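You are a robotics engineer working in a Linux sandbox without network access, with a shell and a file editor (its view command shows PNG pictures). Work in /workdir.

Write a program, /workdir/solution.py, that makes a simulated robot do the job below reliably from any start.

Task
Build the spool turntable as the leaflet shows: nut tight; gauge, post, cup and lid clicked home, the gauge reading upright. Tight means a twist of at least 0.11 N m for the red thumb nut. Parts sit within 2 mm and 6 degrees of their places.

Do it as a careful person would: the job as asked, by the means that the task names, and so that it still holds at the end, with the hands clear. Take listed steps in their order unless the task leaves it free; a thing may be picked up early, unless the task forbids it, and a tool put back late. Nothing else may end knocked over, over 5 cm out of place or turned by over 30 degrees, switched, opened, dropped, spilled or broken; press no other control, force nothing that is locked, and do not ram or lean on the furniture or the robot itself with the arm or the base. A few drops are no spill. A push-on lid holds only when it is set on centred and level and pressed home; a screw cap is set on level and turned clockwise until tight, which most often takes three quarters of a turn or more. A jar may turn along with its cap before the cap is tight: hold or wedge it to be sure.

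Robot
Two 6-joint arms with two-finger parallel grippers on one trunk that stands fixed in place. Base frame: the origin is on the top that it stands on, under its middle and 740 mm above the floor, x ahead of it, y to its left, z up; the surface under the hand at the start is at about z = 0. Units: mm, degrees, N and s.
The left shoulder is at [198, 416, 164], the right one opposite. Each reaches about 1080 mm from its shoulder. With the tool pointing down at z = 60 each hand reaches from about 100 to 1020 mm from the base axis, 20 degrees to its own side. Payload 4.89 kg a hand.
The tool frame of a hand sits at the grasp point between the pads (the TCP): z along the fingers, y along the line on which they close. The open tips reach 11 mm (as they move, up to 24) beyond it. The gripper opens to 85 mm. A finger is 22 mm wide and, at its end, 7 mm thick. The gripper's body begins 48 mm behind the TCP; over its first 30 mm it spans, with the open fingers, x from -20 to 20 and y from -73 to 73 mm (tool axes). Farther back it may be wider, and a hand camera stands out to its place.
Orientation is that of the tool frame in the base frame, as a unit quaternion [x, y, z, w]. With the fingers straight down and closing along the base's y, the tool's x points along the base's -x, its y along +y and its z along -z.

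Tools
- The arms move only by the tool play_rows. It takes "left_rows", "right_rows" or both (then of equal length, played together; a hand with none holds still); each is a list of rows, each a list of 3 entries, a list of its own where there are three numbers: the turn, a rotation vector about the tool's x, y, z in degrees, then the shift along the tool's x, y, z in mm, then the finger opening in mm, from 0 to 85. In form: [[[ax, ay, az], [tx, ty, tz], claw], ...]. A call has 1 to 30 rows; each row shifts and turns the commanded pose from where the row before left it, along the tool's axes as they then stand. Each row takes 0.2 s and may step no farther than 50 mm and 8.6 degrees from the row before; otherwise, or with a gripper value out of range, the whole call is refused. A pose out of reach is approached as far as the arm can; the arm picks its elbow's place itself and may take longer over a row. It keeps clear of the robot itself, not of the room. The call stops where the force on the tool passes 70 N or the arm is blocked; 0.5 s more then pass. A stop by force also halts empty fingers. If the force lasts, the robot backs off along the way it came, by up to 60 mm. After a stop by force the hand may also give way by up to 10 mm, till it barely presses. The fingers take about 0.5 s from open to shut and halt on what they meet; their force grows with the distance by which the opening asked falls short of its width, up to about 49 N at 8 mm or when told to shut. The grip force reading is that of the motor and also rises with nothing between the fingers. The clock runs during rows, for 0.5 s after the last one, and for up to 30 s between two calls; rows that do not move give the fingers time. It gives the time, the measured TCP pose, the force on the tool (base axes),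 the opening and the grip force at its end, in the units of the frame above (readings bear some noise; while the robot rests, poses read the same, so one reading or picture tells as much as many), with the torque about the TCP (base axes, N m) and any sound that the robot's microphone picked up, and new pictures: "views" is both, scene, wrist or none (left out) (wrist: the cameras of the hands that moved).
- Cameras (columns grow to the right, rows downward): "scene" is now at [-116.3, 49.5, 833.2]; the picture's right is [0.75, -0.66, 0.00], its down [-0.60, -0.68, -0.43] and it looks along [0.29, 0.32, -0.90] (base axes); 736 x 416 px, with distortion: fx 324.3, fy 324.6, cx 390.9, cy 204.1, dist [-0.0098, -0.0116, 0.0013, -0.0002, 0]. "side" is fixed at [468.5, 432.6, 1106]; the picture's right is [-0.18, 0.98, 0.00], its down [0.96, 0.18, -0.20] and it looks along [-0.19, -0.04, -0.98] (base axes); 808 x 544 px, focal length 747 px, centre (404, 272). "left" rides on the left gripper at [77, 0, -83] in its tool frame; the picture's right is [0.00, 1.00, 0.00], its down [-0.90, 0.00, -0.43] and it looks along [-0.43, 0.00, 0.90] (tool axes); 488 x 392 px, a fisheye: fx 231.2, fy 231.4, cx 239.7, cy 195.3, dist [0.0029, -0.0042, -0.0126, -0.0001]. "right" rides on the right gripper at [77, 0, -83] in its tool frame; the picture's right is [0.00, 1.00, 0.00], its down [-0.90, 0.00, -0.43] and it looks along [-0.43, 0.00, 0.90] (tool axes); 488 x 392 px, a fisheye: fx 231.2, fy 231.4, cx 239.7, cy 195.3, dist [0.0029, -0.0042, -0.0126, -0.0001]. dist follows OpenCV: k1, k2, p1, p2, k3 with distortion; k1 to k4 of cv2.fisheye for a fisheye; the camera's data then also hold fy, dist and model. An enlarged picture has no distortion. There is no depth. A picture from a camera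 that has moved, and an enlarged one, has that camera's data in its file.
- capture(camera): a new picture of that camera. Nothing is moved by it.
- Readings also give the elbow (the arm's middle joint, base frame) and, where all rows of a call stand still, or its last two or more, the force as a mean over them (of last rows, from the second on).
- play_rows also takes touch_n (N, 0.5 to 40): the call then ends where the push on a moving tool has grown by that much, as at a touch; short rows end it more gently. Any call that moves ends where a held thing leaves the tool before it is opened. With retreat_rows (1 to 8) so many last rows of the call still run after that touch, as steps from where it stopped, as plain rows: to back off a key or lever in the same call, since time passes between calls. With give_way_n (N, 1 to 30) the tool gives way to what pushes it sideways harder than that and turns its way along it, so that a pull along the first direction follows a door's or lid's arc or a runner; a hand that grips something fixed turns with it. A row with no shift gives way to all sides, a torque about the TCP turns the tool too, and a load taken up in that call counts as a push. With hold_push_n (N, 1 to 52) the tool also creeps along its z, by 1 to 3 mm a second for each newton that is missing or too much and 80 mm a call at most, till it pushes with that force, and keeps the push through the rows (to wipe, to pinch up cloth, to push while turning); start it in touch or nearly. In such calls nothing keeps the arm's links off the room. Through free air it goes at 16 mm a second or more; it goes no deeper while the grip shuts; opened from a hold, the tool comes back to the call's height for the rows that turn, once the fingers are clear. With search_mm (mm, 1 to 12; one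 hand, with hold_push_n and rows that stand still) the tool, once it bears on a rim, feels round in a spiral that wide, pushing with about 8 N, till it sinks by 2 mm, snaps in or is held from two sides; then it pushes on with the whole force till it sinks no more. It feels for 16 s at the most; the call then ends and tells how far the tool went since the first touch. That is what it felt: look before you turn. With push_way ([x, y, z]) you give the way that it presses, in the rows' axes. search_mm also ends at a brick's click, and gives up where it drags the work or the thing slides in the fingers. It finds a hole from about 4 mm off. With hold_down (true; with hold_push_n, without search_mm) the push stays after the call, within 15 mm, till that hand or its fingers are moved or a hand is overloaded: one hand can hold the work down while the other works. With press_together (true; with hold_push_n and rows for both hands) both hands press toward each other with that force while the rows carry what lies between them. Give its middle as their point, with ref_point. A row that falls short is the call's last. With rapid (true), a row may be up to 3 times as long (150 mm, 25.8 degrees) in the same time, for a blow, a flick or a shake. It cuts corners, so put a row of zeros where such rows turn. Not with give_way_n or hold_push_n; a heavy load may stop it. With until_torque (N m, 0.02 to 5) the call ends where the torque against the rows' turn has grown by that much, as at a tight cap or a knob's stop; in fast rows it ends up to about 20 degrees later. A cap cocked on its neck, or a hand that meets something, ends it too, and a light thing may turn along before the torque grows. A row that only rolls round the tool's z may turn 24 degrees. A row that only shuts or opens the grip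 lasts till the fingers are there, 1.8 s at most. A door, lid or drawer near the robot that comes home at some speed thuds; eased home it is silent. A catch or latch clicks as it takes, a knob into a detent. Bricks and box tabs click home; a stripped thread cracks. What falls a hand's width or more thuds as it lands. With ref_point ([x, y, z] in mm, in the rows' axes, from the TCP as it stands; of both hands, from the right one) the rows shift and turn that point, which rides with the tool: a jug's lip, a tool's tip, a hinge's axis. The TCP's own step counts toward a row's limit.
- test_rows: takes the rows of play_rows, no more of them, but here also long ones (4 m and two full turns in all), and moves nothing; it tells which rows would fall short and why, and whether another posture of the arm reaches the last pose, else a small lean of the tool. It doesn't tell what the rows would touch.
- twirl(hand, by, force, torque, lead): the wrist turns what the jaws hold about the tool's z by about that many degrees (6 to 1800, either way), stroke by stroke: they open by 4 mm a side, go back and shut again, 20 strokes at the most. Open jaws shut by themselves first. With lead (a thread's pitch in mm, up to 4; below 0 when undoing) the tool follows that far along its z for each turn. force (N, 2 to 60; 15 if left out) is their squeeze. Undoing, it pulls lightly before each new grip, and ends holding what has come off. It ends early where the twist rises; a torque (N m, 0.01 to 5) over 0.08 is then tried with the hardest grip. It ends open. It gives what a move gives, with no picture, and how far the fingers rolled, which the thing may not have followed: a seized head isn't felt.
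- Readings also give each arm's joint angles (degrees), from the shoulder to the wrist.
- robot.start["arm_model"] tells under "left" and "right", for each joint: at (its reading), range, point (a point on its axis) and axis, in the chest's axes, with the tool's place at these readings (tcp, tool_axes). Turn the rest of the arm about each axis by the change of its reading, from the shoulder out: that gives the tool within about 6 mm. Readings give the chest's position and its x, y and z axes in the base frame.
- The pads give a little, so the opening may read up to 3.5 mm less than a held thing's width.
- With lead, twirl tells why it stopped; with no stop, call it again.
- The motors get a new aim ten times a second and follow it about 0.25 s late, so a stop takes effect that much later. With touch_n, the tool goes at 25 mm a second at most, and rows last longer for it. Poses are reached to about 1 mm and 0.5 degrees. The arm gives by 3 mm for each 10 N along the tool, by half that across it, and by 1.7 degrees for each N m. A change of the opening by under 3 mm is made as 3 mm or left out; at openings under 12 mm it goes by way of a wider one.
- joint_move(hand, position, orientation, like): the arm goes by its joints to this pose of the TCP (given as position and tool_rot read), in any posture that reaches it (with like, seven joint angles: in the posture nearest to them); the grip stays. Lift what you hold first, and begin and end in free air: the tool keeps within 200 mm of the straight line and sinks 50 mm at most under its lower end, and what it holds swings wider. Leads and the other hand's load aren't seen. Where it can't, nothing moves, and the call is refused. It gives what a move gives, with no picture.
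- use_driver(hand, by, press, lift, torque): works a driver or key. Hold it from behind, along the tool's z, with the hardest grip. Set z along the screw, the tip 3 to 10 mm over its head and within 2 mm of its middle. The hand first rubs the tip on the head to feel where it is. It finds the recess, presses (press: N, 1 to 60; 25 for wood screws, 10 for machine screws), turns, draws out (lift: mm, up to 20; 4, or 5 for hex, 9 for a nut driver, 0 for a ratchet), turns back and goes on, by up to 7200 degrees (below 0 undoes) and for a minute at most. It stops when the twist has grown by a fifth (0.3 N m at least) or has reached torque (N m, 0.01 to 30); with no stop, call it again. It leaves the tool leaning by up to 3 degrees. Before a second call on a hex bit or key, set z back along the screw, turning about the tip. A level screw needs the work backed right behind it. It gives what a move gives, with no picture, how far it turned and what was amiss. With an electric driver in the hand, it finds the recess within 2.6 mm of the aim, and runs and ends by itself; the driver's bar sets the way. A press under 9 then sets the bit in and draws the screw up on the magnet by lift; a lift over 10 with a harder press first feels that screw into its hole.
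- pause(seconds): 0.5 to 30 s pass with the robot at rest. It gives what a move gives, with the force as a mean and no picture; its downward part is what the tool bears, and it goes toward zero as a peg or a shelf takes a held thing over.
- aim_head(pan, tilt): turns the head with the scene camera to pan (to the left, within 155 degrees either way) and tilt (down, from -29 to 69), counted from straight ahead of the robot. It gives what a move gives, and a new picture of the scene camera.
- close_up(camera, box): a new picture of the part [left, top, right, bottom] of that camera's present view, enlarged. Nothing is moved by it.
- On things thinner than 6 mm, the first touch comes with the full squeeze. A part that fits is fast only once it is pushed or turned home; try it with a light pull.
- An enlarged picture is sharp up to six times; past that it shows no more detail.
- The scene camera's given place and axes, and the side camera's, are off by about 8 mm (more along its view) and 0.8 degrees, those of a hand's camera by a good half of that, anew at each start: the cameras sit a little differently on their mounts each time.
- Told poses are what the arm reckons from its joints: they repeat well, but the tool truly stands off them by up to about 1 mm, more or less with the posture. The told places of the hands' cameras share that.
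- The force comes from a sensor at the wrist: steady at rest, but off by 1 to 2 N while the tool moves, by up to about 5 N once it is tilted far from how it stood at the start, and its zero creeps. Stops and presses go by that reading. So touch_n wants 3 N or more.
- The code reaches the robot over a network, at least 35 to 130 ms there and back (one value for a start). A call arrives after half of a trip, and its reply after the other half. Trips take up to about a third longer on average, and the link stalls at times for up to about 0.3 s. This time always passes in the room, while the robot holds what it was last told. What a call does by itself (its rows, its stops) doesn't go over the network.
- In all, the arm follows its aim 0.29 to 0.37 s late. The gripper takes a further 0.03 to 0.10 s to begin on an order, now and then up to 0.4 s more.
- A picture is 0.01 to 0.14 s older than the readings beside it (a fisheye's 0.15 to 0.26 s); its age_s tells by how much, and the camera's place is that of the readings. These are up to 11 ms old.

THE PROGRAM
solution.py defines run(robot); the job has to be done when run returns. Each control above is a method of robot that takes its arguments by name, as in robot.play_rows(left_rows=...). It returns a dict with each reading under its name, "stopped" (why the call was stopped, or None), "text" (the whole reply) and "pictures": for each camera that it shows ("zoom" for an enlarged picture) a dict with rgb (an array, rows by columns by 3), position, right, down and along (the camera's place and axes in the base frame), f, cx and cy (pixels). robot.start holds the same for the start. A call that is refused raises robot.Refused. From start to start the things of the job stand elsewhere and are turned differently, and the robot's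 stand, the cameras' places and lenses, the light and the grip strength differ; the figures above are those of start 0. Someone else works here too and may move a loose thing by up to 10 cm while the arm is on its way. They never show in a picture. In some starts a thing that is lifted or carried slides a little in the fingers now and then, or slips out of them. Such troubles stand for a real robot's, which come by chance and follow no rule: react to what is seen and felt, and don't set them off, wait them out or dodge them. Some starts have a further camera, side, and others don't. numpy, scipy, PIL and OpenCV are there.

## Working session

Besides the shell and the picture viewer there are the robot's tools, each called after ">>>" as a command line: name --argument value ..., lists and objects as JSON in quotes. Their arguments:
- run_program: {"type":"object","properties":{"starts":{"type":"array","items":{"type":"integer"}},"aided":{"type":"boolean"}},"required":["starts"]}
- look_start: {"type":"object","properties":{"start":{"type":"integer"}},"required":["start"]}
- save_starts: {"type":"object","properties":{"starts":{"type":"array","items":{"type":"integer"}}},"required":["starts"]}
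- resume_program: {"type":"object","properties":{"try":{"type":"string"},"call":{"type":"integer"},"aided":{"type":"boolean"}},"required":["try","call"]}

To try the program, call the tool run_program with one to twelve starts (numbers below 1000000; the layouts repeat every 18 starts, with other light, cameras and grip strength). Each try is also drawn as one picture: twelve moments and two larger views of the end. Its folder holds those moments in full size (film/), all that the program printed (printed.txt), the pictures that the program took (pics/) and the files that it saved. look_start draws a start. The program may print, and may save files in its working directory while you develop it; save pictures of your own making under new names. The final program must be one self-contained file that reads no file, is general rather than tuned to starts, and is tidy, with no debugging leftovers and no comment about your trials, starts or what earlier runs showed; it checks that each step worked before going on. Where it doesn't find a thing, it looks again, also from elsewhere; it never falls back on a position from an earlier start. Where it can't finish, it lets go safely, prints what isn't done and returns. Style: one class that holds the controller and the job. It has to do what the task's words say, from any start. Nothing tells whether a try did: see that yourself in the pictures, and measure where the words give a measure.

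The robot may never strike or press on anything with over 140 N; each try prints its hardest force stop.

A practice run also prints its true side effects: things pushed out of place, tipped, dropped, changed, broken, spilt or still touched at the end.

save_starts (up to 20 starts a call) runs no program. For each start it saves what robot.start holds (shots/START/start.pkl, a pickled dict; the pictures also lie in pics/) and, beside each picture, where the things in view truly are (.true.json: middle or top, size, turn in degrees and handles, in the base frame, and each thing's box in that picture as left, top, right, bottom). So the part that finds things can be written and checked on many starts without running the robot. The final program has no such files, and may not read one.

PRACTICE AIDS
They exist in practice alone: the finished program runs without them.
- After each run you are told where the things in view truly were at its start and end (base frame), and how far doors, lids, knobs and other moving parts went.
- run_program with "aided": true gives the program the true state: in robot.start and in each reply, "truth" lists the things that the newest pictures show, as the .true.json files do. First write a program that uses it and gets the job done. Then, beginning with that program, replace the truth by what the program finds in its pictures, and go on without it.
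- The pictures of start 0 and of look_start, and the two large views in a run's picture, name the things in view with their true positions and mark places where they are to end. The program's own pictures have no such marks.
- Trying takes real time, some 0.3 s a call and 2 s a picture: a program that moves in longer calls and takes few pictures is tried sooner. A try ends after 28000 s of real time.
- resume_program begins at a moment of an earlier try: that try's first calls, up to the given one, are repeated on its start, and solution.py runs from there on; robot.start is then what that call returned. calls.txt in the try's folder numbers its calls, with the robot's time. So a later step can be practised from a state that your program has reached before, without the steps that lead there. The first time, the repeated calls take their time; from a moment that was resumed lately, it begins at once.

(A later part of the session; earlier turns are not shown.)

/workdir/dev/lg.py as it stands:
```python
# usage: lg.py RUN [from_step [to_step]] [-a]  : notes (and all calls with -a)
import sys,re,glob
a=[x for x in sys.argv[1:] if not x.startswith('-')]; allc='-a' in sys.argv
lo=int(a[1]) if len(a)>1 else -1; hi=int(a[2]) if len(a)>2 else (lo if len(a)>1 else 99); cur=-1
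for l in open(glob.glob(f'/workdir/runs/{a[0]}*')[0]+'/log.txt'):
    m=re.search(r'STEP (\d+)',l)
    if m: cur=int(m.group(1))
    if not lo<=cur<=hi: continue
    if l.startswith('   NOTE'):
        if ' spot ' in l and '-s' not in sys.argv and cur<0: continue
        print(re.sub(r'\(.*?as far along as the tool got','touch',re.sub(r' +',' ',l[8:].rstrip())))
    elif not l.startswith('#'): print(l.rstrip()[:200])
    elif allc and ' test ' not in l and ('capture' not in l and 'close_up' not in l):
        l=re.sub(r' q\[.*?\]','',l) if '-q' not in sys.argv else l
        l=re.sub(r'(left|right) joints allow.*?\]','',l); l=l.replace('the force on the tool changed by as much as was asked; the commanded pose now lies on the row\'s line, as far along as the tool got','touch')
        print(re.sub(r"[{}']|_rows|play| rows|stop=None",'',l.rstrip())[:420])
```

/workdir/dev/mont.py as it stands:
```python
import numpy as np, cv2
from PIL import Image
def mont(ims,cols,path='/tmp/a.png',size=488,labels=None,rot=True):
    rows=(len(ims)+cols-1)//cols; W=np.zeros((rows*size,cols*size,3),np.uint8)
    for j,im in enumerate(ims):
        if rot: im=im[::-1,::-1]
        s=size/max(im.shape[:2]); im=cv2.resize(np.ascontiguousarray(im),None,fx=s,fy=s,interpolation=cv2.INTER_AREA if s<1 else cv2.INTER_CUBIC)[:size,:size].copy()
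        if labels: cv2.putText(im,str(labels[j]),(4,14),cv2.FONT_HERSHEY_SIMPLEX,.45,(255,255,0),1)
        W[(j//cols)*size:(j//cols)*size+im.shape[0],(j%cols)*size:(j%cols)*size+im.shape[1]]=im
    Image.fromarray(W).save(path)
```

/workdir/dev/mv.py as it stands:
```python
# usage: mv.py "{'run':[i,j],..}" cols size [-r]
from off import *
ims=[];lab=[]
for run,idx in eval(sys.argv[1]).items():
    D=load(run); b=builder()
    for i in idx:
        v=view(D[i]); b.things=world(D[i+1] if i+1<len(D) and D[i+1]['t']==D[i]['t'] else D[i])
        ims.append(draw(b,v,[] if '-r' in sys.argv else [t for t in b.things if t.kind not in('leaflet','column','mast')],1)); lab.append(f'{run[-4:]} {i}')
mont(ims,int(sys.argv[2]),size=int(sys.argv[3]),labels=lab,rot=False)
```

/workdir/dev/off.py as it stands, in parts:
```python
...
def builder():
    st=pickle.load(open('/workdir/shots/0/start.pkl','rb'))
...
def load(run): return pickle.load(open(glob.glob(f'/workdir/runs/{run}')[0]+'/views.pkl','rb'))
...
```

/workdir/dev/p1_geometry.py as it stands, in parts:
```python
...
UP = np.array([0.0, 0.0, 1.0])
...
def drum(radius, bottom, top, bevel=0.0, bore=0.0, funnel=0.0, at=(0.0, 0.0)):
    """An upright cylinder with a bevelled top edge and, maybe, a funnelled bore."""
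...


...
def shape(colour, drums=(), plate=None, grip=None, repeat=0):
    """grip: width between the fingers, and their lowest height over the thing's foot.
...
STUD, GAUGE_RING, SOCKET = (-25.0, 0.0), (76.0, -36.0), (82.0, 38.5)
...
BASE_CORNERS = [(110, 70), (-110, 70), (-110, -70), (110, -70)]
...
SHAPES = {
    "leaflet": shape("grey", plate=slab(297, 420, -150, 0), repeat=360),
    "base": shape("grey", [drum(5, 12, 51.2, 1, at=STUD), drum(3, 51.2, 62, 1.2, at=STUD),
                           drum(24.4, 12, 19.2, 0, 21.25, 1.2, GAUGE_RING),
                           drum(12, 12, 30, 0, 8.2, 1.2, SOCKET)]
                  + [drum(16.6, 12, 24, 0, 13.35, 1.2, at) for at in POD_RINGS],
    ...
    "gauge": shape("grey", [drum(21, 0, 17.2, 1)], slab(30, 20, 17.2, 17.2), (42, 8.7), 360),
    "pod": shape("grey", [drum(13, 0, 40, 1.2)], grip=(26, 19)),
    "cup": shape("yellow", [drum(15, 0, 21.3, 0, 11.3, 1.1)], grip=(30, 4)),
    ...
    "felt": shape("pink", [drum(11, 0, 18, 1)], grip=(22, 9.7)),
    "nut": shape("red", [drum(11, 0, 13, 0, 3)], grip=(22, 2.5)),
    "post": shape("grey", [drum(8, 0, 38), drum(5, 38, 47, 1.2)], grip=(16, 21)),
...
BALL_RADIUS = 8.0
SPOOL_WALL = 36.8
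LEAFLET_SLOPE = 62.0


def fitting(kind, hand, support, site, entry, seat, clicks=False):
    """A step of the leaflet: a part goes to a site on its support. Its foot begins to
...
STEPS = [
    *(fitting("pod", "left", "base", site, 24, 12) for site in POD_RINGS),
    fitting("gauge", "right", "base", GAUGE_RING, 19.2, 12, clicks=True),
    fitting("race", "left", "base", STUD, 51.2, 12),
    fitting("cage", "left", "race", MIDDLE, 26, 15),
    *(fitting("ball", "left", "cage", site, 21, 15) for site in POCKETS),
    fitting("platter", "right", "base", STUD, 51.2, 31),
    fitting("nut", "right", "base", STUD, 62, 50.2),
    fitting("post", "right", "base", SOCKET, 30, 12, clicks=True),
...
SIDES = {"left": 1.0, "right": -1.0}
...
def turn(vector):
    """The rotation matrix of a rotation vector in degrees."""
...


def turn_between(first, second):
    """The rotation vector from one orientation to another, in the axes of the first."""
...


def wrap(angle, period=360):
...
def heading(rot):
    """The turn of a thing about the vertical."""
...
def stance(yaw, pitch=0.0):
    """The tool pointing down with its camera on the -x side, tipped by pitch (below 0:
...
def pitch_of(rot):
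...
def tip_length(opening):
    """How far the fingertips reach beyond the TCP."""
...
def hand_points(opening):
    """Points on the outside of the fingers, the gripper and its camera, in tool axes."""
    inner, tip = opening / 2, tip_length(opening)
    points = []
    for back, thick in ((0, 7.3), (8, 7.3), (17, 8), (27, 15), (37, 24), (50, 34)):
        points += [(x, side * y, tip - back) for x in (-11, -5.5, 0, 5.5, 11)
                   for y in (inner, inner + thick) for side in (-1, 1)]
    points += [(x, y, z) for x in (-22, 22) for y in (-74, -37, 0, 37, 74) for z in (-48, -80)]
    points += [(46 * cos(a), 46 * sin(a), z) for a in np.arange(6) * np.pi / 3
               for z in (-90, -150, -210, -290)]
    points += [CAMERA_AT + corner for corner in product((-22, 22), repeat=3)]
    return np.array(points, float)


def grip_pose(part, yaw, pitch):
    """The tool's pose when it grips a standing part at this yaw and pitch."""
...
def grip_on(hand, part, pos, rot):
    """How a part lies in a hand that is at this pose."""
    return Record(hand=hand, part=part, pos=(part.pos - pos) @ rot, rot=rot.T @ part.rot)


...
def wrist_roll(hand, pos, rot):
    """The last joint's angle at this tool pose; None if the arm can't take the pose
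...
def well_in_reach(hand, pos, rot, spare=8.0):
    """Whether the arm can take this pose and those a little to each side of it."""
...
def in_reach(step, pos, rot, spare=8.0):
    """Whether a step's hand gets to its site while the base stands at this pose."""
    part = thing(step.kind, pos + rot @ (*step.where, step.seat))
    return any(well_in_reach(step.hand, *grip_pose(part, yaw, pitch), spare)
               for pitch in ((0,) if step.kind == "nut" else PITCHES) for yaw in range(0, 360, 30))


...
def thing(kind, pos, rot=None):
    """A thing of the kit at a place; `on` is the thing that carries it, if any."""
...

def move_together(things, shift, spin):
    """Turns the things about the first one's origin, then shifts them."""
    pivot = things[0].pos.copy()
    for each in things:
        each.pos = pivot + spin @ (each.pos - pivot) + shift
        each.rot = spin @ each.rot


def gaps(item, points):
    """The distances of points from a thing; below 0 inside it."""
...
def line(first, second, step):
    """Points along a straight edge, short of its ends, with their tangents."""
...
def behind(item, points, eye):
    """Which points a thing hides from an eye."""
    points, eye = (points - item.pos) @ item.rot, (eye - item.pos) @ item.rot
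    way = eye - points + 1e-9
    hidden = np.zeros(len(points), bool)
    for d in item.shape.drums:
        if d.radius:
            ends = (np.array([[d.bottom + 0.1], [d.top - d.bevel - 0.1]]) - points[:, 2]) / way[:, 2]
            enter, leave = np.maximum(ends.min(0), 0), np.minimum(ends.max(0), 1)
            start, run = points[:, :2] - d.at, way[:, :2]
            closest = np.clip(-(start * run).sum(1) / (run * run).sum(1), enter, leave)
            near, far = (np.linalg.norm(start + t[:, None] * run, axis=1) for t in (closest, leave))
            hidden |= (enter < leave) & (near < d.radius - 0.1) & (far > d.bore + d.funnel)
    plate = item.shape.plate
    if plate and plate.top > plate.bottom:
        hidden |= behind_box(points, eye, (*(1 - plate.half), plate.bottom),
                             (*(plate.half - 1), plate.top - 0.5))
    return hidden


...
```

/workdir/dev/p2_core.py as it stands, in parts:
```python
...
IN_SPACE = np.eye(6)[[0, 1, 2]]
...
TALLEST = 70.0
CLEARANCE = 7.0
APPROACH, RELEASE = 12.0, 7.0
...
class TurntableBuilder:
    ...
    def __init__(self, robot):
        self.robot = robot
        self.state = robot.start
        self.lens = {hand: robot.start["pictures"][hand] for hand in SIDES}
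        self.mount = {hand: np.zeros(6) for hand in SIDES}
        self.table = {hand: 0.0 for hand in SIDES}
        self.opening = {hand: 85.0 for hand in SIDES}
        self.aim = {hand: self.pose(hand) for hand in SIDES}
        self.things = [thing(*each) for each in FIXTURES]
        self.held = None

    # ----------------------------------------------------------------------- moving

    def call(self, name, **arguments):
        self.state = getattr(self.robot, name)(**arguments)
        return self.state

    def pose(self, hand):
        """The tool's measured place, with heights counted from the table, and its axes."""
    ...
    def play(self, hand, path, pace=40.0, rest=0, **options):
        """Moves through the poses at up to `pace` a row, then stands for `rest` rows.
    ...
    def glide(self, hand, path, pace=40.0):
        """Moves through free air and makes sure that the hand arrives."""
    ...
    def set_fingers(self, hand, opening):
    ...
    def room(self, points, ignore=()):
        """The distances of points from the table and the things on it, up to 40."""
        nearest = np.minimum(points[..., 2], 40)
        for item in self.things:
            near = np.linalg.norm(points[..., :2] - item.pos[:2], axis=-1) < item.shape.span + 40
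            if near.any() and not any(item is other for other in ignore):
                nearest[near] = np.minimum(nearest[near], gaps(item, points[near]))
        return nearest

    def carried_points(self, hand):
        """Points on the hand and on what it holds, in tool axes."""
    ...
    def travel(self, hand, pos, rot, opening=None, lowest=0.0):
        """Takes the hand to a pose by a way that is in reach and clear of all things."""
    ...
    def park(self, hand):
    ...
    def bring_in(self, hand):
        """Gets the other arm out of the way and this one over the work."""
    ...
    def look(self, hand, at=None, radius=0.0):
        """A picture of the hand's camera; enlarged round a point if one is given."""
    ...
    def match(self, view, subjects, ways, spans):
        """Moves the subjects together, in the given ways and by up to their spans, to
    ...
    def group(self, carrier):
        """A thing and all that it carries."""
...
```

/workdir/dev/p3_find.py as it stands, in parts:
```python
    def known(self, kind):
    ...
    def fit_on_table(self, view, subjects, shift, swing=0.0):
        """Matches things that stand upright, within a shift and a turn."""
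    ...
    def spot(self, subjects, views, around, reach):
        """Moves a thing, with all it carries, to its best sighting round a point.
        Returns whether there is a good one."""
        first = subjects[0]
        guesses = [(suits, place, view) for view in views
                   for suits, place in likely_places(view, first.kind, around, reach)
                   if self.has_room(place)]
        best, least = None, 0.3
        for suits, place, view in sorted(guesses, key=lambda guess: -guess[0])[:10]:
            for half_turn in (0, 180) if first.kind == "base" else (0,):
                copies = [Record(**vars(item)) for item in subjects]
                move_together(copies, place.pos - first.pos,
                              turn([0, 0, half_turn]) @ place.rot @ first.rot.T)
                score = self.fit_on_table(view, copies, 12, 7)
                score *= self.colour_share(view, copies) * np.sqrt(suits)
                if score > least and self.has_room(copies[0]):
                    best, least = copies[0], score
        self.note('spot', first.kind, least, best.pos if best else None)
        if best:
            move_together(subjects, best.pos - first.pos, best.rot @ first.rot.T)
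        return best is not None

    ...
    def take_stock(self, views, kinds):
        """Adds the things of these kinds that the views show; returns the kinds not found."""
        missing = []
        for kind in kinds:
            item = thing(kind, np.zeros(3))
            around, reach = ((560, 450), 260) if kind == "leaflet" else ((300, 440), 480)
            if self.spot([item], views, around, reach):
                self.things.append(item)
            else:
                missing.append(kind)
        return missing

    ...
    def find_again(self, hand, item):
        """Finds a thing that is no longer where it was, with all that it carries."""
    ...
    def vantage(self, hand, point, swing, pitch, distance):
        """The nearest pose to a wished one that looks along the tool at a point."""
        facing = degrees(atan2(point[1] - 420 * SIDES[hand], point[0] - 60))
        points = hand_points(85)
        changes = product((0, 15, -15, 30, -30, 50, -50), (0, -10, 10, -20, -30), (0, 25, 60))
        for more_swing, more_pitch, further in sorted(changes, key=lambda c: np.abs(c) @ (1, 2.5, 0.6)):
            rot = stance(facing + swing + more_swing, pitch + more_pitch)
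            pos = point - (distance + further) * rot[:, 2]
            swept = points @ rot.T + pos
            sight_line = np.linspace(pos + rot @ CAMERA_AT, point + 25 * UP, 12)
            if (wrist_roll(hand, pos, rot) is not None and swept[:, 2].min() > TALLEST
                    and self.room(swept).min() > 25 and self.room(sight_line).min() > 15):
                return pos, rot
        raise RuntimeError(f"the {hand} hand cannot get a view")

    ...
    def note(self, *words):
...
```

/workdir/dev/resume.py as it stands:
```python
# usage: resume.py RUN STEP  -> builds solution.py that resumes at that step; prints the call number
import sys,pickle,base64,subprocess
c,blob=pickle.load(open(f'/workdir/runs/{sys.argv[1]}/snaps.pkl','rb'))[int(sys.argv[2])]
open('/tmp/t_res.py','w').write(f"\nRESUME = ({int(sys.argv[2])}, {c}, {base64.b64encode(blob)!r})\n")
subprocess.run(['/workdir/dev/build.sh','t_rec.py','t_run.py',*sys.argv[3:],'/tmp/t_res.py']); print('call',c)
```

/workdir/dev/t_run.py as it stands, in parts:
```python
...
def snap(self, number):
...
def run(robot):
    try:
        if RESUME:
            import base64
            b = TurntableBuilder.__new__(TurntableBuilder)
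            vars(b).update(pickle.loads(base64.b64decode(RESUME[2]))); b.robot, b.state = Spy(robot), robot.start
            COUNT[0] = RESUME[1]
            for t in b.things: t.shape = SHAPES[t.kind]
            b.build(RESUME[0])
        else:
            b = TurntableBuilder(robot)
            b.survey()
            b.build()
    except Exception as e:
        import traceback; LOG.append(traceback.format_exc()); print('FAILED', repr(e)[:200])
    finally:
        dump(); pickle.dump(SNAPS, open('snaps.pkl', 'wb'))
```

View /tmp/a.png

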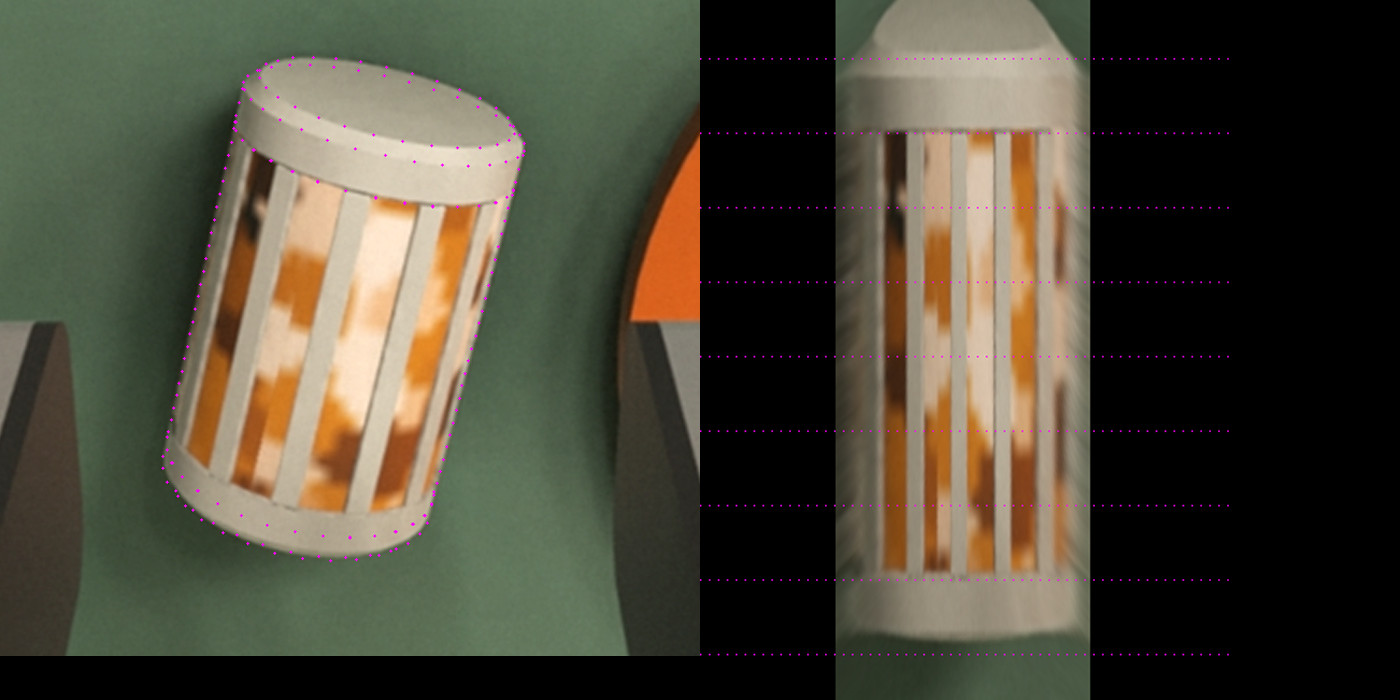

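```bash
cd /workdir/dev; cp p4_job.py /tmp/p4_old.py; python3 - <<'EOF'
def sub(f,*pairs):
    s=open(f).read()
    for a,b in pairs:
        assert s.count(a)==1,(f,a,s.count(a))
        s=s.replace(a,b)
    open(f,'w').write(s)
sub('p1_geometry.py',
('''"pod": shape("grey", [drum(13, 0, 40, 1.2)], grip=(26, 19)),''',
 '''"pod": shape("grey", [drum(13, 35, 40, 1.2), drum(12.95, 5, 35), drum(13, 1.2, 5), drum(11.8, 0, 1.2)],
                 grip=(26, 19)),'''),
('''drum(11, 0, 13, 0, 3)], grip=(22, 2.5)''','''drum(10.9, 0, 13, 0, 3), drum(0, 13, 13, 0, 4)], grip=(22, 2.5)'''),
('''fitting("nut", "right", "base", STUD, 62, 50.2)''','''fitting("nut", "right", "base", STUD, 62, 57)'''),
('''LEAFLET_SLOPE = 62.0
''','''LEAFLET_SLOPE = 62.0
NUT_HOME, NUT_TORQUE, THREAD_PITCH = 51.2, 0.18, 1.0
'''),
('''    points += [(46 * cos(a), 46 * sin(a), z) for a in np.arange(6) * np.pi / 3
               for z in (-90, -150, -210, -290)]
''','''    points += [(radius * cos(a), radius * sin(a), z) for a in np.arange(8) * np.pi / 4
               for radius, z in ((46, -90), (46, -150), (65, -210), (65, -300))]
'''),
('''    return any(well_in_reach(step.hand, *grip_pose(part, yaw, pitch), spare)
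               for pitch in ((0,) if step.kind == "nut" else PITCHES) for yaw in range(0, 360, 30))
''','''    yaws = range(0, 360, 30)
    if step.kind == "nut":
        return sum(well_in_reach(step.hand, *grip_pose(part, yaw, 0), spare) for yaw in yaws) > 10
    return any(well_in_reach(step.hand, *grip_pose(part, yaw, pitch), spare)
               for pitch in PITCHES for yaw in yaws)
'''),
('''    for d in item.shape.drums:
        if d.radius:
            ends''','''    for d in item.shape.drums:
        if d.radius and item.kind != "ball":
            ends'''),
('''def move_together(''','''def middle_of(item):
    return item.pos + item.shape.top / 2 * item.rot[:, 2]


def move_together('''),
)
sub('p2_core.py',
('''        self.held = None

''','''        self.walls = np.array([610.0, 1020.0])
        self.held = None
        self.clicked = False

'''),
('''(**arguments)
        return self.state''','''(**arguments)
        sounds = self.state["text"].partition("heard:")[2]
        self.clicked |= "snap" in sounds or "click" in sounds
        return self.state'''),
('''from the table and the things on it, up to 40."""
        nearest = np.minimum(points[..., 2], 40)
''','''from the table, the walls and all things, up to 40."""
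        nearest = np.minimum(points[..., 2], 40)
        nearest = np.minimum(nearest, (self.walls - points[..., :2]).min(-1))
'''),
)
sub('p3_find.py',
('''self.fit_on_table(view, copies, 12, 7)''','''self.fit_on_table(view, copies, max(12, first.shape.reach / 9), 7)'''),
('''((560, 450), 260) if''','''((520, 450), 100) if'''),
('''                self.things.append(item)
            else:''','''                self.things.append(item)
                if kind == "leaflet":
                    self.walls[0] = item.pos[0] + 130
            else:'''),
('''(0, 15, -15, 30, -30, 50, -50), (0''','''(0, 15, -15, 30, -30, 50, -50, 80, -80, 120, -120), (0'''),
)
EOF
cat > p4_job.py <<'EOF'

    # ----------------------------------------------------------------------- planning

    def effort(self, hand, pos, rot, opening, rise, ignore=()):
        """How awkward it is to come straight down to a pose: infinite if it is out of
        reach or the hand would touch something, else more the less room there is."""
        rolls = [wrist_roll(hand, pos + height * UP, rot) for height in (0, rise)]
        if None in rolls:
            return np.inf
        points = hand_points(opening) @ rot.T + pos
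        exact, raised = self.room(np.array([points, points + 9 * UP]), ignore).min(1)
        if exact < 0.4:
            return np.inf
        return (20 / min(raised, 10) + abs(rolls[0]) / 90 + abs(pitch_of(rot)) / 15
                + 2 * (not well_in_reach(hand, pos, rot)))

    def mounted(self, kind):
        return next((item for item in self.group(self.known("base")) if item.kind == kind), None)

    def loose(self, kind):
        """The part of this kind that is to be mounted next."""
        base = self.known("base")
        parts = [item for item in self.things if item.kind == kind and item.on is not base]
        return min(parts, key=lambda item: np.linalg.norm(item.pos - base.pos))

    def goal(self, step):
        """Where the foot of a step's part is to end."""
        support = self.mounted(step.support)
        return np.array([*(support.pos + support.rot @ (*step.site, 0))[:2], step.seat])

    def seat_pose(self, step, grip, yaw, pitch):
        """The tool's pose when a part, held in this grip, is on its seat at this yaw.
        The pitch is free for a ball alone."""
        if step.kind != "ball":
            rot = self.known("base").rot @ turn([0, 0, yaw]) @ grip.rot.T
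            return self.goal(step) - rot @ grip.pos, rot
        rot = stance(yaw, pitch)
        pos = self.goal(step) + BALL_RADIUS * UP - rot @ (grip.pos + BALL_RADIUS * grip.rot[:, 2])
        lowest = (hand_points(2 * BALL_RADIUS) @ rot[2]).min() + pos[2]
        return pos + max(0, step.entry + 1.5 - lowest) * UP, rot

    def seating(self, step, grip):
        """The effort of seating a part held in this grip, and the best yaw and pitch for it."""
        form, options = grip.part.shape, []
        for facing in product(range(0, 360, form.repeat or 15), PITCHES if step.kind == "ball" else [0]):
            pos, rot = self.seat_pose(step, grip, *facing)
            lookout = pos + turn([0, 0, heading(rot)]) @ (form.reach + 30, 0, step.hover - step.seat)
            effort = self.effort(step.hand, pos, rot, form.grip[0] + RELEASE,
                                 step.hover - step.seat, [grip.part])
            options.append((effort + 1.5 * (not well_in_reach(step.hand, lookout, rot)), facing))
        return min(options)

    def plan(self, step, part):
        """The yaw and pitch at which a part is most easily both picked up and seated."""
        best, least = None, np.inf
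        for pitch in (0,) if step.kind == "nut" else PITCHES:
            seatings = {}
            for yaw in range(0, 360, 15):
                pos, rot = grip_pose(part, yaw, pitch)
                effort = self.effort(step.hand, pos, rot, part.shape.grip[0] + APPROACH, TALLEST, [part])
                if effort < least:
                    key = yaw % (part.shape.repeat or 15)
                    if key not in seatings:
                        seatings[key] = self.seating(step, grip_on(step.hand, part, pos, rot))[0]
                    if effort + seatings[key] < least:
                        best, least = (yaw, pitch), effort + seatings[key]
        self.note('plan', step.kind, best, float(least))
        return best

    def workplace(self, steps):
        """The smallest shift of the base, over free table, that brings the steps in reach."""
        base = self.known("base")
        subjects = self.group(base)
        rim = np.vstack([line((*first, 6), (*second, 6), 8)[0] for first, second in
                         zip(BASE_CORNERS, np.roll(BASE_CORNERS, 1, 0))]) @ base.rot.T + base.pos
        others = [item for item in self.things if all(item is not each for each in subjects)]
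        shifts = [np.array([x, y, 0.0]) for x, y in product(range(-160, 161, 8), repeat=2)]

        def gap(shift):
            return min(gaps(item, rim + shift - [0, 0, 4]).min() for item in others)

        for wanted, shift in sorted(product((20, 3), shifts),
                                    key=lambda each: np.linalg.norm(each[1]) - 1.5 * each[0]):
            if (gap(shift) > wanted
                    and all(in_reach(step, base.pos + shift, base.rot, 16) for step in steps)
                    and all(gap(share * shift) > min(3, gap(0 * shift) - 1)
                            for share in np.linspace(0, 1, 8))):
                return shift
        raise RuntimeError("there is no free place for the base within reach")

    # ----------------------------------------------------------------------- checking

    def close_look(self, hand, item, margin):
        """An enlarged picture that takes in a part and a margin round it."""
        return self.look(hand, middle_of(item), hypot(item.shape.reach, item.shape.top / 2) + margin)

    def sight(self, hand, part, shift):
        """Matches a standing part in a close picture; returns whether it is there."""
        before = part.pos, part.rot
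        score = self.fit_on_table(self.close_look(hand, part, shift + 4), [part], shift)
        self.note('sight', part.kind, score, part.pos - before[0], heading(part.rot))
        if score < 0.45:
            part.pos, part.rot = before
        return score >= 0.45

    def sight_base(self, view, shift=4, swing=2, support="base"):
        """Matches the base with all that is on it, or one support that it carries.
        Returns whether that is where it was thought to be, give or take a little."""
        subjects = self.group(self.mounted(support))
        before = subjects[0].pos, subjects[0].rot
        score = self.fit_on_table(view, subjects, shift, swing)
        self.note('base' if view.dist is not None else 'support', score, (subjects[0].pos - before[0]) @ view.rot, subjects[0].pos, heading(subjects[0].rot))
        if score < 0.3:
            move_together(subjects, before[0] - subjects[0].pos, before[1] @ subjects[0].rot.T)
        return score >= 0.3

    def locate_base(self, hand):
        """Goes to where the whole base is in plain view and finds just where it stands."""
        for _ in range(3):
            base = self.known("base")
            self.bring_in(hand)
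            self.travel(hand, *self.vantage(hand, base.pos + 40 * UP, 0, -15, 110), 85, TALLEST + 45)
            if self.sight_base(self.look(hand), 10, 5):
                return
            self.find_again(hand, base)
        raise RuntimeError("the base cannot be made out")

    def check_grip(self):
        """Looks at the part in the hand and takes account of any slide in the fingers
        since the first such look."""
        grip = self.held
        part = grip.part
        pos, rot = self.pose(grip.hand)
        part.pos, part.rot = pos + rot @ grip.pos, rot @ grip.rot
        view = self.close_look(grip.hand, part, 8)
        ways = np.zeros((4, 6))
        ways[:3, :3], ways[3, 3:] = view.rot.T, view.rot[:, 1]
        score = self.match(view, [part], ways[:3] if part.kind == "ball" else ways,
                           (4, 1, 6) if part.kind == "ball" else (4, 1, 6, 6))
        seen = grip_on(grip.hand, part, view.pos, view.rot)
        if grip.bias is None:
            grip.bias = seen.pos - grip.pos, seen.rot @ grip.rot.T
        pos, rot = seen.pos - grip.bias[0], grip.bias[1].T @ seen.rot
        self.note('in hand', score, grip.bias[0], pos - grip.pos, turn_between(grip.rot.T, rot.T), self.state[grip.hand + '_width'])
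        if score < 0.3:
            raise RuntimeError(f"the {part.kind} has shifted too far in the fingers")
        if np.linalg.norm(pos - grip.pos) > 1.3 or np.linalg.norm(turn_between(grip.rot, rot)) > 1.5:
            self.note('SLID')
            grip.pos, grip.rot = pos, rot

    # ----------------------------------------------------------------------- handling

    def come_down(self, hand, pos, rot, height, point):
        """Lowers the tool to a pose, or until it touches something, which it then says.
        From `height` on, a point of the tool keeps exactly over its place."""
        target = pos + rot @ point
        stopped = self.play(hand, [(pos + height * UP, rot)], pace=4, rest=3, touch_n=6)
        for _ in range(2):
            here, axes = self.pose(hand)
            miss = (target - here - axes @ point) * [1, 1, 0]
            if stopped or np.linalg.norm(miss) < 0.3:
                break
            pos = pos + miss
            stopped = self.play(hand, [(pos + height * UP, rot)], rest=3)
        here, axes = self.pose(hand)
        self.note('over', (here + axes @ point - target) @ rot, (pos + rot @ point - target) @ rot)
        return stopped or self.play(hand, [(pos, rot)], pace=3, rest=2, touch_n=5)

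    def press(self, hand, force, **options):
        """Pushes straight down with a force until the tool sinks no more."""
        for _ in range(4):
            before = self.pose(hand)[0][2]
            self.play(hand, [], rest=8, hold_push_n=force, push_way=(-self.aim[hand][1][2]).tolist(), **options)
            self.aim[hand] = self.pose(hand)
            self.note('pressed', force, options, before - self.aim[hand][0][2], np.array(self.state[hand + "_ft_force"]), self.clicked)
            if options or self.clicked or before - self.aim[hand][0][2] < 1:
                return

    def rise(self, hand, height):
        pos, rot = self.aim[hand]
        self.glide(hand, [(pos + height * UP, rot)], 12)

    def grasp(self, hand, part, pos, rot):
        """Comes down on a part from just above it and closes the fingers."""
        width = part.shape.grip[0]
        self.glide(hand, [(np.array([*pos[:2], self.aim[hand][0][2] - 6]), rot)])
        if self.play(hand, [(pos, rot)], pace=4, rest=2, touch_n=6):
            raise RuntimeError(f"the fingers met something on their way to the {part.kind}")
        self.set_fingers(hand, 0)
        self.play(hand, [], rest=2)
        self.note('grip', part.kind, self.state[hand + "_width"], self.state[hand + "_gripper_force"], np.array(self.state[hand + "_ft_force"]), self.pose(hand)[0] - pos)
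        if not 0.55 * width < self.state[hand + "_width"] < width + 3:
            raise RuntimeError(f"the fingers did not close on the {part.kind}")

    def shift_base(self, steps):
        """Slides the base, by its stud or platter, to where the steps are in reach."""
        base, shift = self.known("base"), self.workplace(steps)

        def handle():
            return self.mounted("platter") or thing("stud", base.pos + base.rot @ (*STUD, 0))

        opening, options = handle().shape.grip[0] + 20, []
        for hand, yaw, pitch in product(SIDES, range(0, 360, 15), (20, *PITCHES)):
            pos, rot = grip_pose(handle(), yaw, pitch)
            if well_in_reach(hand, pos + shift, rot):
                effort = self.effort(hand, pos, rot, opening, 50, [handle()])
                options.append((effort + 3 * (hand != steps[0].hand), hand, (yaw, pitch)))
        effort, hand, facing = min(options, default=(np.inf, None, None))
        self.note('shift', shift, hand, facing, float(effort))
        if effort == np.inf:
            raise RuntimeError("the base is out of reach")
        self.locate_base(hand)
        pos, rot = grip_pose(handle(), *facing)
        self.travel(hand, pos + 45 * UP, rot, opening, TALLEST + 25)
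        if not self.sight_base(self.look(hand)):
            raise RuntimeError("the base was moved")
        pos, rot = grip_pose(handle(), *facing)
        self.grasp(hand, handle(), pos, rot)
        stopped = self.play(hand, [(pos + shift, rot)], pace=5, rest=2, touch_n=25)
        move_together(self.group(base), (self.pose(hand)[0] - pos) * [1, 1, 0], np.eye(3))
        self.note('shifted', stopped, np.array(self.state[hand + "_ft_force"]))
        self.set_fingers(hand, opening)
        self.rise(hand, 45)

    def pick(self, step, part):
        """Grips a part and measures how it lies in the hand."""
        hand, (width, low) = step.hand, part.shape.grip
        for _ in range(4):
            facing = self.plan(step, part)
            if facing is None:
                raise RuntimeError(f"no way to grip the {part.kind}")
            pos, rot = grip_pose(part, *facing)
            self.travel(hand, pos + (part.shape.top - low + 16) * UP, rot, width + APPROACH, TALLEST + 25)
            expected = heading(part.rot)
            if not self.sight(hand, part, 7):
                self.find_again(hand, part.on or part)
            elif abs(wrap(heading(part.rot) - expected, part.shape.repeat or 1)) < 10:
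                break
        else:
            raise RuntimeError(f"the {part.kind} was not where it seemed to be")
        self.grasp(hand, part, *grip_pose(part, *facing))
        self.sight(hand, part, 2.5)
        part.on, self.held = None, grip_on(hand, part, *self.pose(hand))
        self.note('held', self.held.pos)
        self.check_grip()

    def take_aim(self, step):
        """Carries the part to just short of its site, measures where that is and goes on
        to hover over it. Returns the tool's pose with the part on its seat."""
        hand, grip = step.hand, self.held
        effort, facing = self.seating(step, grip)
        if effort == np.inf:
            raise RuntimeError(f"no way to seat the {step.kind}")
        pos, rot = self.seat_pose(step, grip, *facing)
        lift, reach = (step.hover - step.seat) * UP, grip.part.shape.reach
        points = self.carried_points(hand) @ rot.T
        stops = [pos + lift + turn([0, 0, heading(rot)]) @ (distance, 0, rise)
                 for distance in (reach + 30, reach + 15, 15, 0) for rise in (0, 15, 30)]
        self.travel(hand, next((stop for stop in stops if well_in_reach(hand, stop, rot) and self.room(
            points + stop, [grip.part]).min() > CLEARANCE), pos + lift), rot)
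        self.check_grip()
        if not self.sight_base(self.look(hand)):
            raise RuntimeError("the base was moved")
        wide = step.support in ("race", "cage", "platter")
        view = self.look(hand, self.goal(step) + (step.entry - step.seat) * UP, 60 if wide else 32)
        self.sight_base(view, 2, 4 if step.support == "cage" else 0, step.support)
        pos, rot = self.seat_pose(step, grip, *facing)
        self.travel(hand, pos + lift, rot)
        self.check_grip()
        return self.seat_pose(step, grip, *facing)

    def insert(self, step):
        """Carries the held part to its site and pushes it down on its seat."""
        hand, point, depth = step.hand, self.held.pos, step.entry - step.seat
        pos, rot = self.take_aim(step)
        point = self.held.pos

        def to_go():
            here, axes = self.pose(hand)
            return (here + axes @ point - pos - rot @ point)[2]

        self.clicked = False
        stopped = self.come_down(hand, pos - 0.5 * UP, rot, depth + 3.5, point)
        self.note('lowered', stopped, to_go(), np.array(self.state[hand + "_ft_force"]))
        for options in ({}, {"search_mm": 3}):
            if to_go() > depth - 3:
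                self.press(hand, 8, **options)
        if to_go() > depth - 3:
            raise RuntimeError(f"the {step.kind} did not go in")
        for force in (12, 25) if step.kind not in ("ball", "nut") else ():
            if to_go() > 1.2 or (step.clicks and not self.clicked):
                self.press(hand, force)
        self.note('inserted', to_go(), self.clicked)
        return to_go()

    def screw_down(self, hand):
        """Starts the nut on its thread, makes sure that it has caught, and turns it tight."""
        start = self.pose(hand)[0][2]
        for _ in range(3):
            pos, rot = self.aim[hand]
            self.play(hand, [(pos, rot @ turn([0, 0, 100]))], hold_push_n=6, until_torque=NUT_TORQUE)
            pos, rot = self.aim[hand] = self.pose(hand)
            self.play(hand, [(pos + 4 * UP, rot)], pace=1, rest=2)
            caught = self.pose(hand)[0][2] - pos[2] < 1.5
            self.note('caught', caught, self.pose(hand)[0] - pos, np.array(self.state[hand + "_ft_force"]))
            self.play(hand, [(pos, rot)], pace=1, rest=2)
            if caught:
                break
        else:
            raise RuntimeError("the nut did not catch its thread")
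        for _ in range(5):
            self.call("twirl", hand=hand, by=1080, force=30, torque=NUT_TORQUE, lead=THREAD_PITCH)
            self.aim[hand] = self.pose(hand)
            self.note('twirl', start - self.pose(hand)[0][2], self.state["stopped"])
            if "rose to the torque" in (self.state["stopped"] or ""):
                return
        raise RuntimeError("the nut did not come tight")

    def push_home(self, step, part):
        """Presses on a part's top with the fingertips until it clicks or sinks no more."""
        hand, rot = step.hand, self.aim[step.hand][1]
        opening = max(0, 2 * max(part.shape.drums, key=lambda d: d.top).radius - 12)
        self.set_fingers(hand, opening)
        point = np.array([11 * np.clip(pitch_of(rot) / 5, -1, 1), 0, tip_length(opening)])
        pos = part.pos + part.shape.top * UP - rot @ point
        self.glide(hand, [(np.array([*pos[:2], self.aim[hand][0][2]]), rot)], 12)
        self.play(hand, [(pos, rot)], pace=3, rest=2, touch_n=5)
        for force in (36, 52):
            if not self.clicked:
                self.press(hand, force)
        self.note('pushed', self.pose(hand)[0] - pos, self.clicked)
        self.rise(hand, 20)

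    def place(self, step):
        """Seats the held part, lets go and makes sure that it is home."""
        hand, part, base = step.hand, self.held.part, self.known("base")
        short = self.insert(step)
        pos, rot = self.pose(hand)
        site = pos + rot @ self.held.pos
        part.pos, part.rot, part.on, self.held = self.goal(step), base.rot, base, None
        if step.kind == "nut":
            self.screw_down(hand)
            part.pos[2] = NUT_HOME
        self.set_fingers(hand, part.shape.grip[0] + RELEASE)
        self.rise(hand, part.shape.top - part.shape.grip[1] + 16)
        if step.kind not in ("ball", "nut") and (not self.clicked if step.clicks else short > 1.2):
            self.push_home(step, part)
        self.sight_base(self.look(hand))
        view = self.close_look(hand, part, 8)
        seen = Record(**vars(part))
        self.things.remove(part) if False else None
        before = part.pos
        score = self.match(view, [part], IN_SPACE, (3, 3, 6))
        self.note('placed', score, (part.pos - before) @ view.rot, (site - before) @ view.rot)
        part.pos = before

    def build(self, first=0):
        for number, step in enumerate(STEPS[first:], first):
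            self.snap(number)
            if not number or step.hand != STEPS[number - 1].hand:
                self.locate_base(step.hand)
            base = self.known("base")
            ahead = list(takewhile(lambda each: each.hand == step.hand, STEPS[number:]))
            if not all(in_reach(each, base.pos, base.rot) for each in ahead):
                self.shift_base(STEPS[number:])
                self.locate_base(step.hand)
            self.pick(step, self.loose(step.kind))
            self.place(step)
        self.park("right")
EOF
sed -i 's/return Record(hand=hand, part=part, pos=(part.pos - pos) @ rot, rot=rot.T @ part.rot)/return Record(hand=hand, part=part, pos=(part.pos - pos) @ rot, rot=rot.T @ part.rot, bias=None)/' p1_geometry.py
sed -i 's/            COUNT\[0\] = RESUME\[1\]/            COUNT[0] = RESUME[1]; b.__dict__.setdefault("walls", np.array([610., 1020.])); b.clicked = False/' t_run.py
./build.sh; python3 pl.py; python3 resume.py 021_start11 12
```

```text
0 [312. 419.] ['nut'] [-8. -8.  0.] 0.1s
1 [258. 436.] ['nut'] [ 16. -24.   0.] 0.6s
2 [252. 443.] ['nut'] [ 32. -32.   0.] 1.3s
3 [298. 423.] ['nut'] [-8. -8.  0.] 0.1s
4 [210. 419.] ['nut'] [72. -8.  0.] 0.8s
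5 [306. 430.] ['nut'] [ -8. -16.   0.] 0.4s
6 [312. 441.] ['nut'] [  0. -32.   0.] 0.5s
7 [283. 423.] [] None 0.0s
8 [309. 429.] ['nut'] [ 16. -24.   0.] 0.1s
9 [272. 415.] [] None 0.0s
10 [303. 426.] ['nut'] [  0. -16.   0.] 0.2s
11 [251. 424.] ['nut'] [32. -8.  0.] 0.2s
12 [249. 432.] ['nut'] [ 40. -24.   0.] 0.4s
13 [366. 432.] ['nut'] [-48. -24.   0.] 0.7s
14 [242. 417.] ['nut'] [ 24. -16.   0.] 0.3s
15 [295. 429.] ['nut'] [  0. -16.   0.] 0.3s
16 [243. 418.] ['nut'] [40. -8.  0.] 0.3s
17 [311. 438.] ['nut'] [-16. -24.   0.] 0.1s
call 426
```

>>> resume_program --try "021_start11" --call 426

```text
start 11: the program ran to its end; ended at 738 s after 0 calls; force stops 0; side effects: none; picture: runs/023_start11/film.png
truly, at the start (base frame, mm): turntable base middle [251.0, 424.0, 31.0], turned -96.0 degrees; race disc middle [88.0, 546.0, 7.0], turned -103.0 degrees; ball cage middle [170.0, 781.0, 7.0], turned -44.0 degrees; spool platter middle [90.0, 280.0, 10.0], turned -85.0 degrees; sample spool middle [376.0, 106.0, 22.0], turned -82.0 degrees; steel ball middle [284.0, 699.0, 13.0], turned -89.0 degrees; steel ball middle [285.0, 653.0, 13.0], turned -89.0 degrees; steel ball middle [285.0, 607.0, 13.0], turned -89.0 degrees; steel ball middle [330.0, 699.0, 13.0], turned -89.0 degrees; steel ball middle [331.0, 653.0, 13.0], turned -89.0 degrees; steel ball middle [331.0, 607.0, 13.0], turned -89.0 degrees; felt plug middle [274.0, 207.0, 9.0], turned -117.0 degrees; desiccant pod middle [197.0, 664.0, 20.0], turned -101.0 degrees; desiccant pod middle [279.0, 785.0, 20.0], turned -105.0 degrees; red thumb nut middle [159.0, 106.0, 7.0], turned -89.0 degrees; wiper post middle [296.0, 272.0, 24.0], turned -107.0 degrees
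truly, at the end (base frame, mm): turntable base middle [247.0, 397.0, 31.0], turned -97.0 degrees; race disc middle [250.0, 422.0, 19.0], turned -125.0 degrees; ball cage middle [251.0, 422.0, 22.0], turned -157.0 degrees; spool platter middle [250.0, 423.0, 40.0], turned -107.0 degrees; sample spool middle [376.0, 106.0, 22.0], turned -82.0 degrees; felt plug middle [274.0, 207.0, 9.0], turned -117.0 degrees; desiccant pod middle [208.0, 494.0, 32.0], turned 178.0 degrees; desiccant pod middle [307.0, 482.0, 32.0], turned -127.0 degrees; red thumb nut middle [159.0, 106.0, 7.0], turned -89.0 degrees; wiper post middle [296.0, 272.0, 24.0], turned -107.0 degrees; wiper cup middle [219.0, 229.0, 11.0], turned -87.0 degrees; wiper lid middle [98.0, 132.0, 7.0], turned -103.0 degrees; humidity gauge middle [202.0, 327.0, 21.0], turned -89.0 degrees; leaflet middle [492.0, 501.0, 133.0], turned -88.0 degrees; ball holder middle [307.0, 653.0, 4.0], turned -88.0 degrees
FAILED RuntimeError('the right hand cannot get a view')
```

```bash
cd /workdir/dev; cat ../runs/023_start11/log.txt | tail -20; cat >> off.py <<'EOF'
def snap(run,step):
    c,blob=pickle.load(open(glob.glob(f'/workdir/runs/{run}')[0]+'/snaps.pkl','rb'))[step]
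    b=builder(); vars(b).update(pickle.loads(blob))
    for t in b.things: t.shape=SHAPES[t.kind]
    return b
EOF
python3 lg.py 021_start11 2 2;  python3 mv.py "{'021_start11':[38,39,41,43,45]}" 3 460
```

```text
   NOTE #426 738s STEP 12 nut
   NOTE #426 738s shift [32. 16.  0.] right (75, 0) 2.07
Traceback (most recent call last):
  File "solution.py", line 1414, in run
    b.build(RESUME[0])
    ~~~~~~~^^^^^^^^^^^
  File "solution.py", line 1350, in build
    self.shift_base(STEPS[number:])
    ~~~~~~~~~~~~~~~^^^^^^^^^^^^^^^^
  File "solution.py", line 1197, in shift_base
    self.locate_base(hand)
    ~~~~~~~~~~~~~~~~^^^^^^
  File "solution.py", line 1107, in locate_base
    self.travel(hand, *self.vantage(hand, base.pos + 40 * UP, 0, -15, 110), 85, TALLEST + 45)
                       ~~~~~~~~~~~~^^^^^^^^^^^^^^^^^^^^^^^^^^^^^^^^^^^^^^^
  File "solution.py", line 938, in vantage
    raise RuntimeError(f"the {hand} hand cannot get a view")
RuntimeError: the right hand cannot get a view
#128 231s STEP 2 gauge
#142 266s base 0.55 [0.4 0. 0. ] [227.98 403.75 0. ] -94.02
#142 266s plan gauge (180, 0) 5.93
#146 275s sight gauge 0.75 [0.5 0.05 0. ] -31.67
#150 282s grip gauge 41.1 [0.5 1. 1.2] [ 0.29 1.06 -0.19]
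#151 282s sight gauge 0.5 [0.12 0.8 0. ] -40.59
#151 282s held [-0.29 0.2 30.91]
#152 282s in hand 0.56 [-0.71 -0.02 1.26] [-0.01 0.01 -0. ]
#156 291s in hand 0.47 [-0.67 0.01 1.22] [ 0.03 -0.04 0. ]
#157 291s base 0.53 [-1.4 0.9 0. ] [226.58 404.65 0. ] -93.96
#158 291s support 0.54 [0.25 0.06 0. ]
#161 295s over [ 0.17 0.51 16.4 ]
#162 298s lowered stopped in row 9 touch [-0.03 0.11 1.5 ] [0. 0.5 1.4]
#163 300s pressed [-0.03 0.41 1.4 ] [-0.8 -3.1 11.5]
#164 303s pressed hard True [-0.43 0.11 -1.6 ] [ -3.5 -15.1 46.2]
#168 309s base 0.6 [ 0.12 -0.16 0. ] [226.8 404.26 0. ] -93.89
#169 309s placed 0.62 [-0.69 0.39 -0.77]
```

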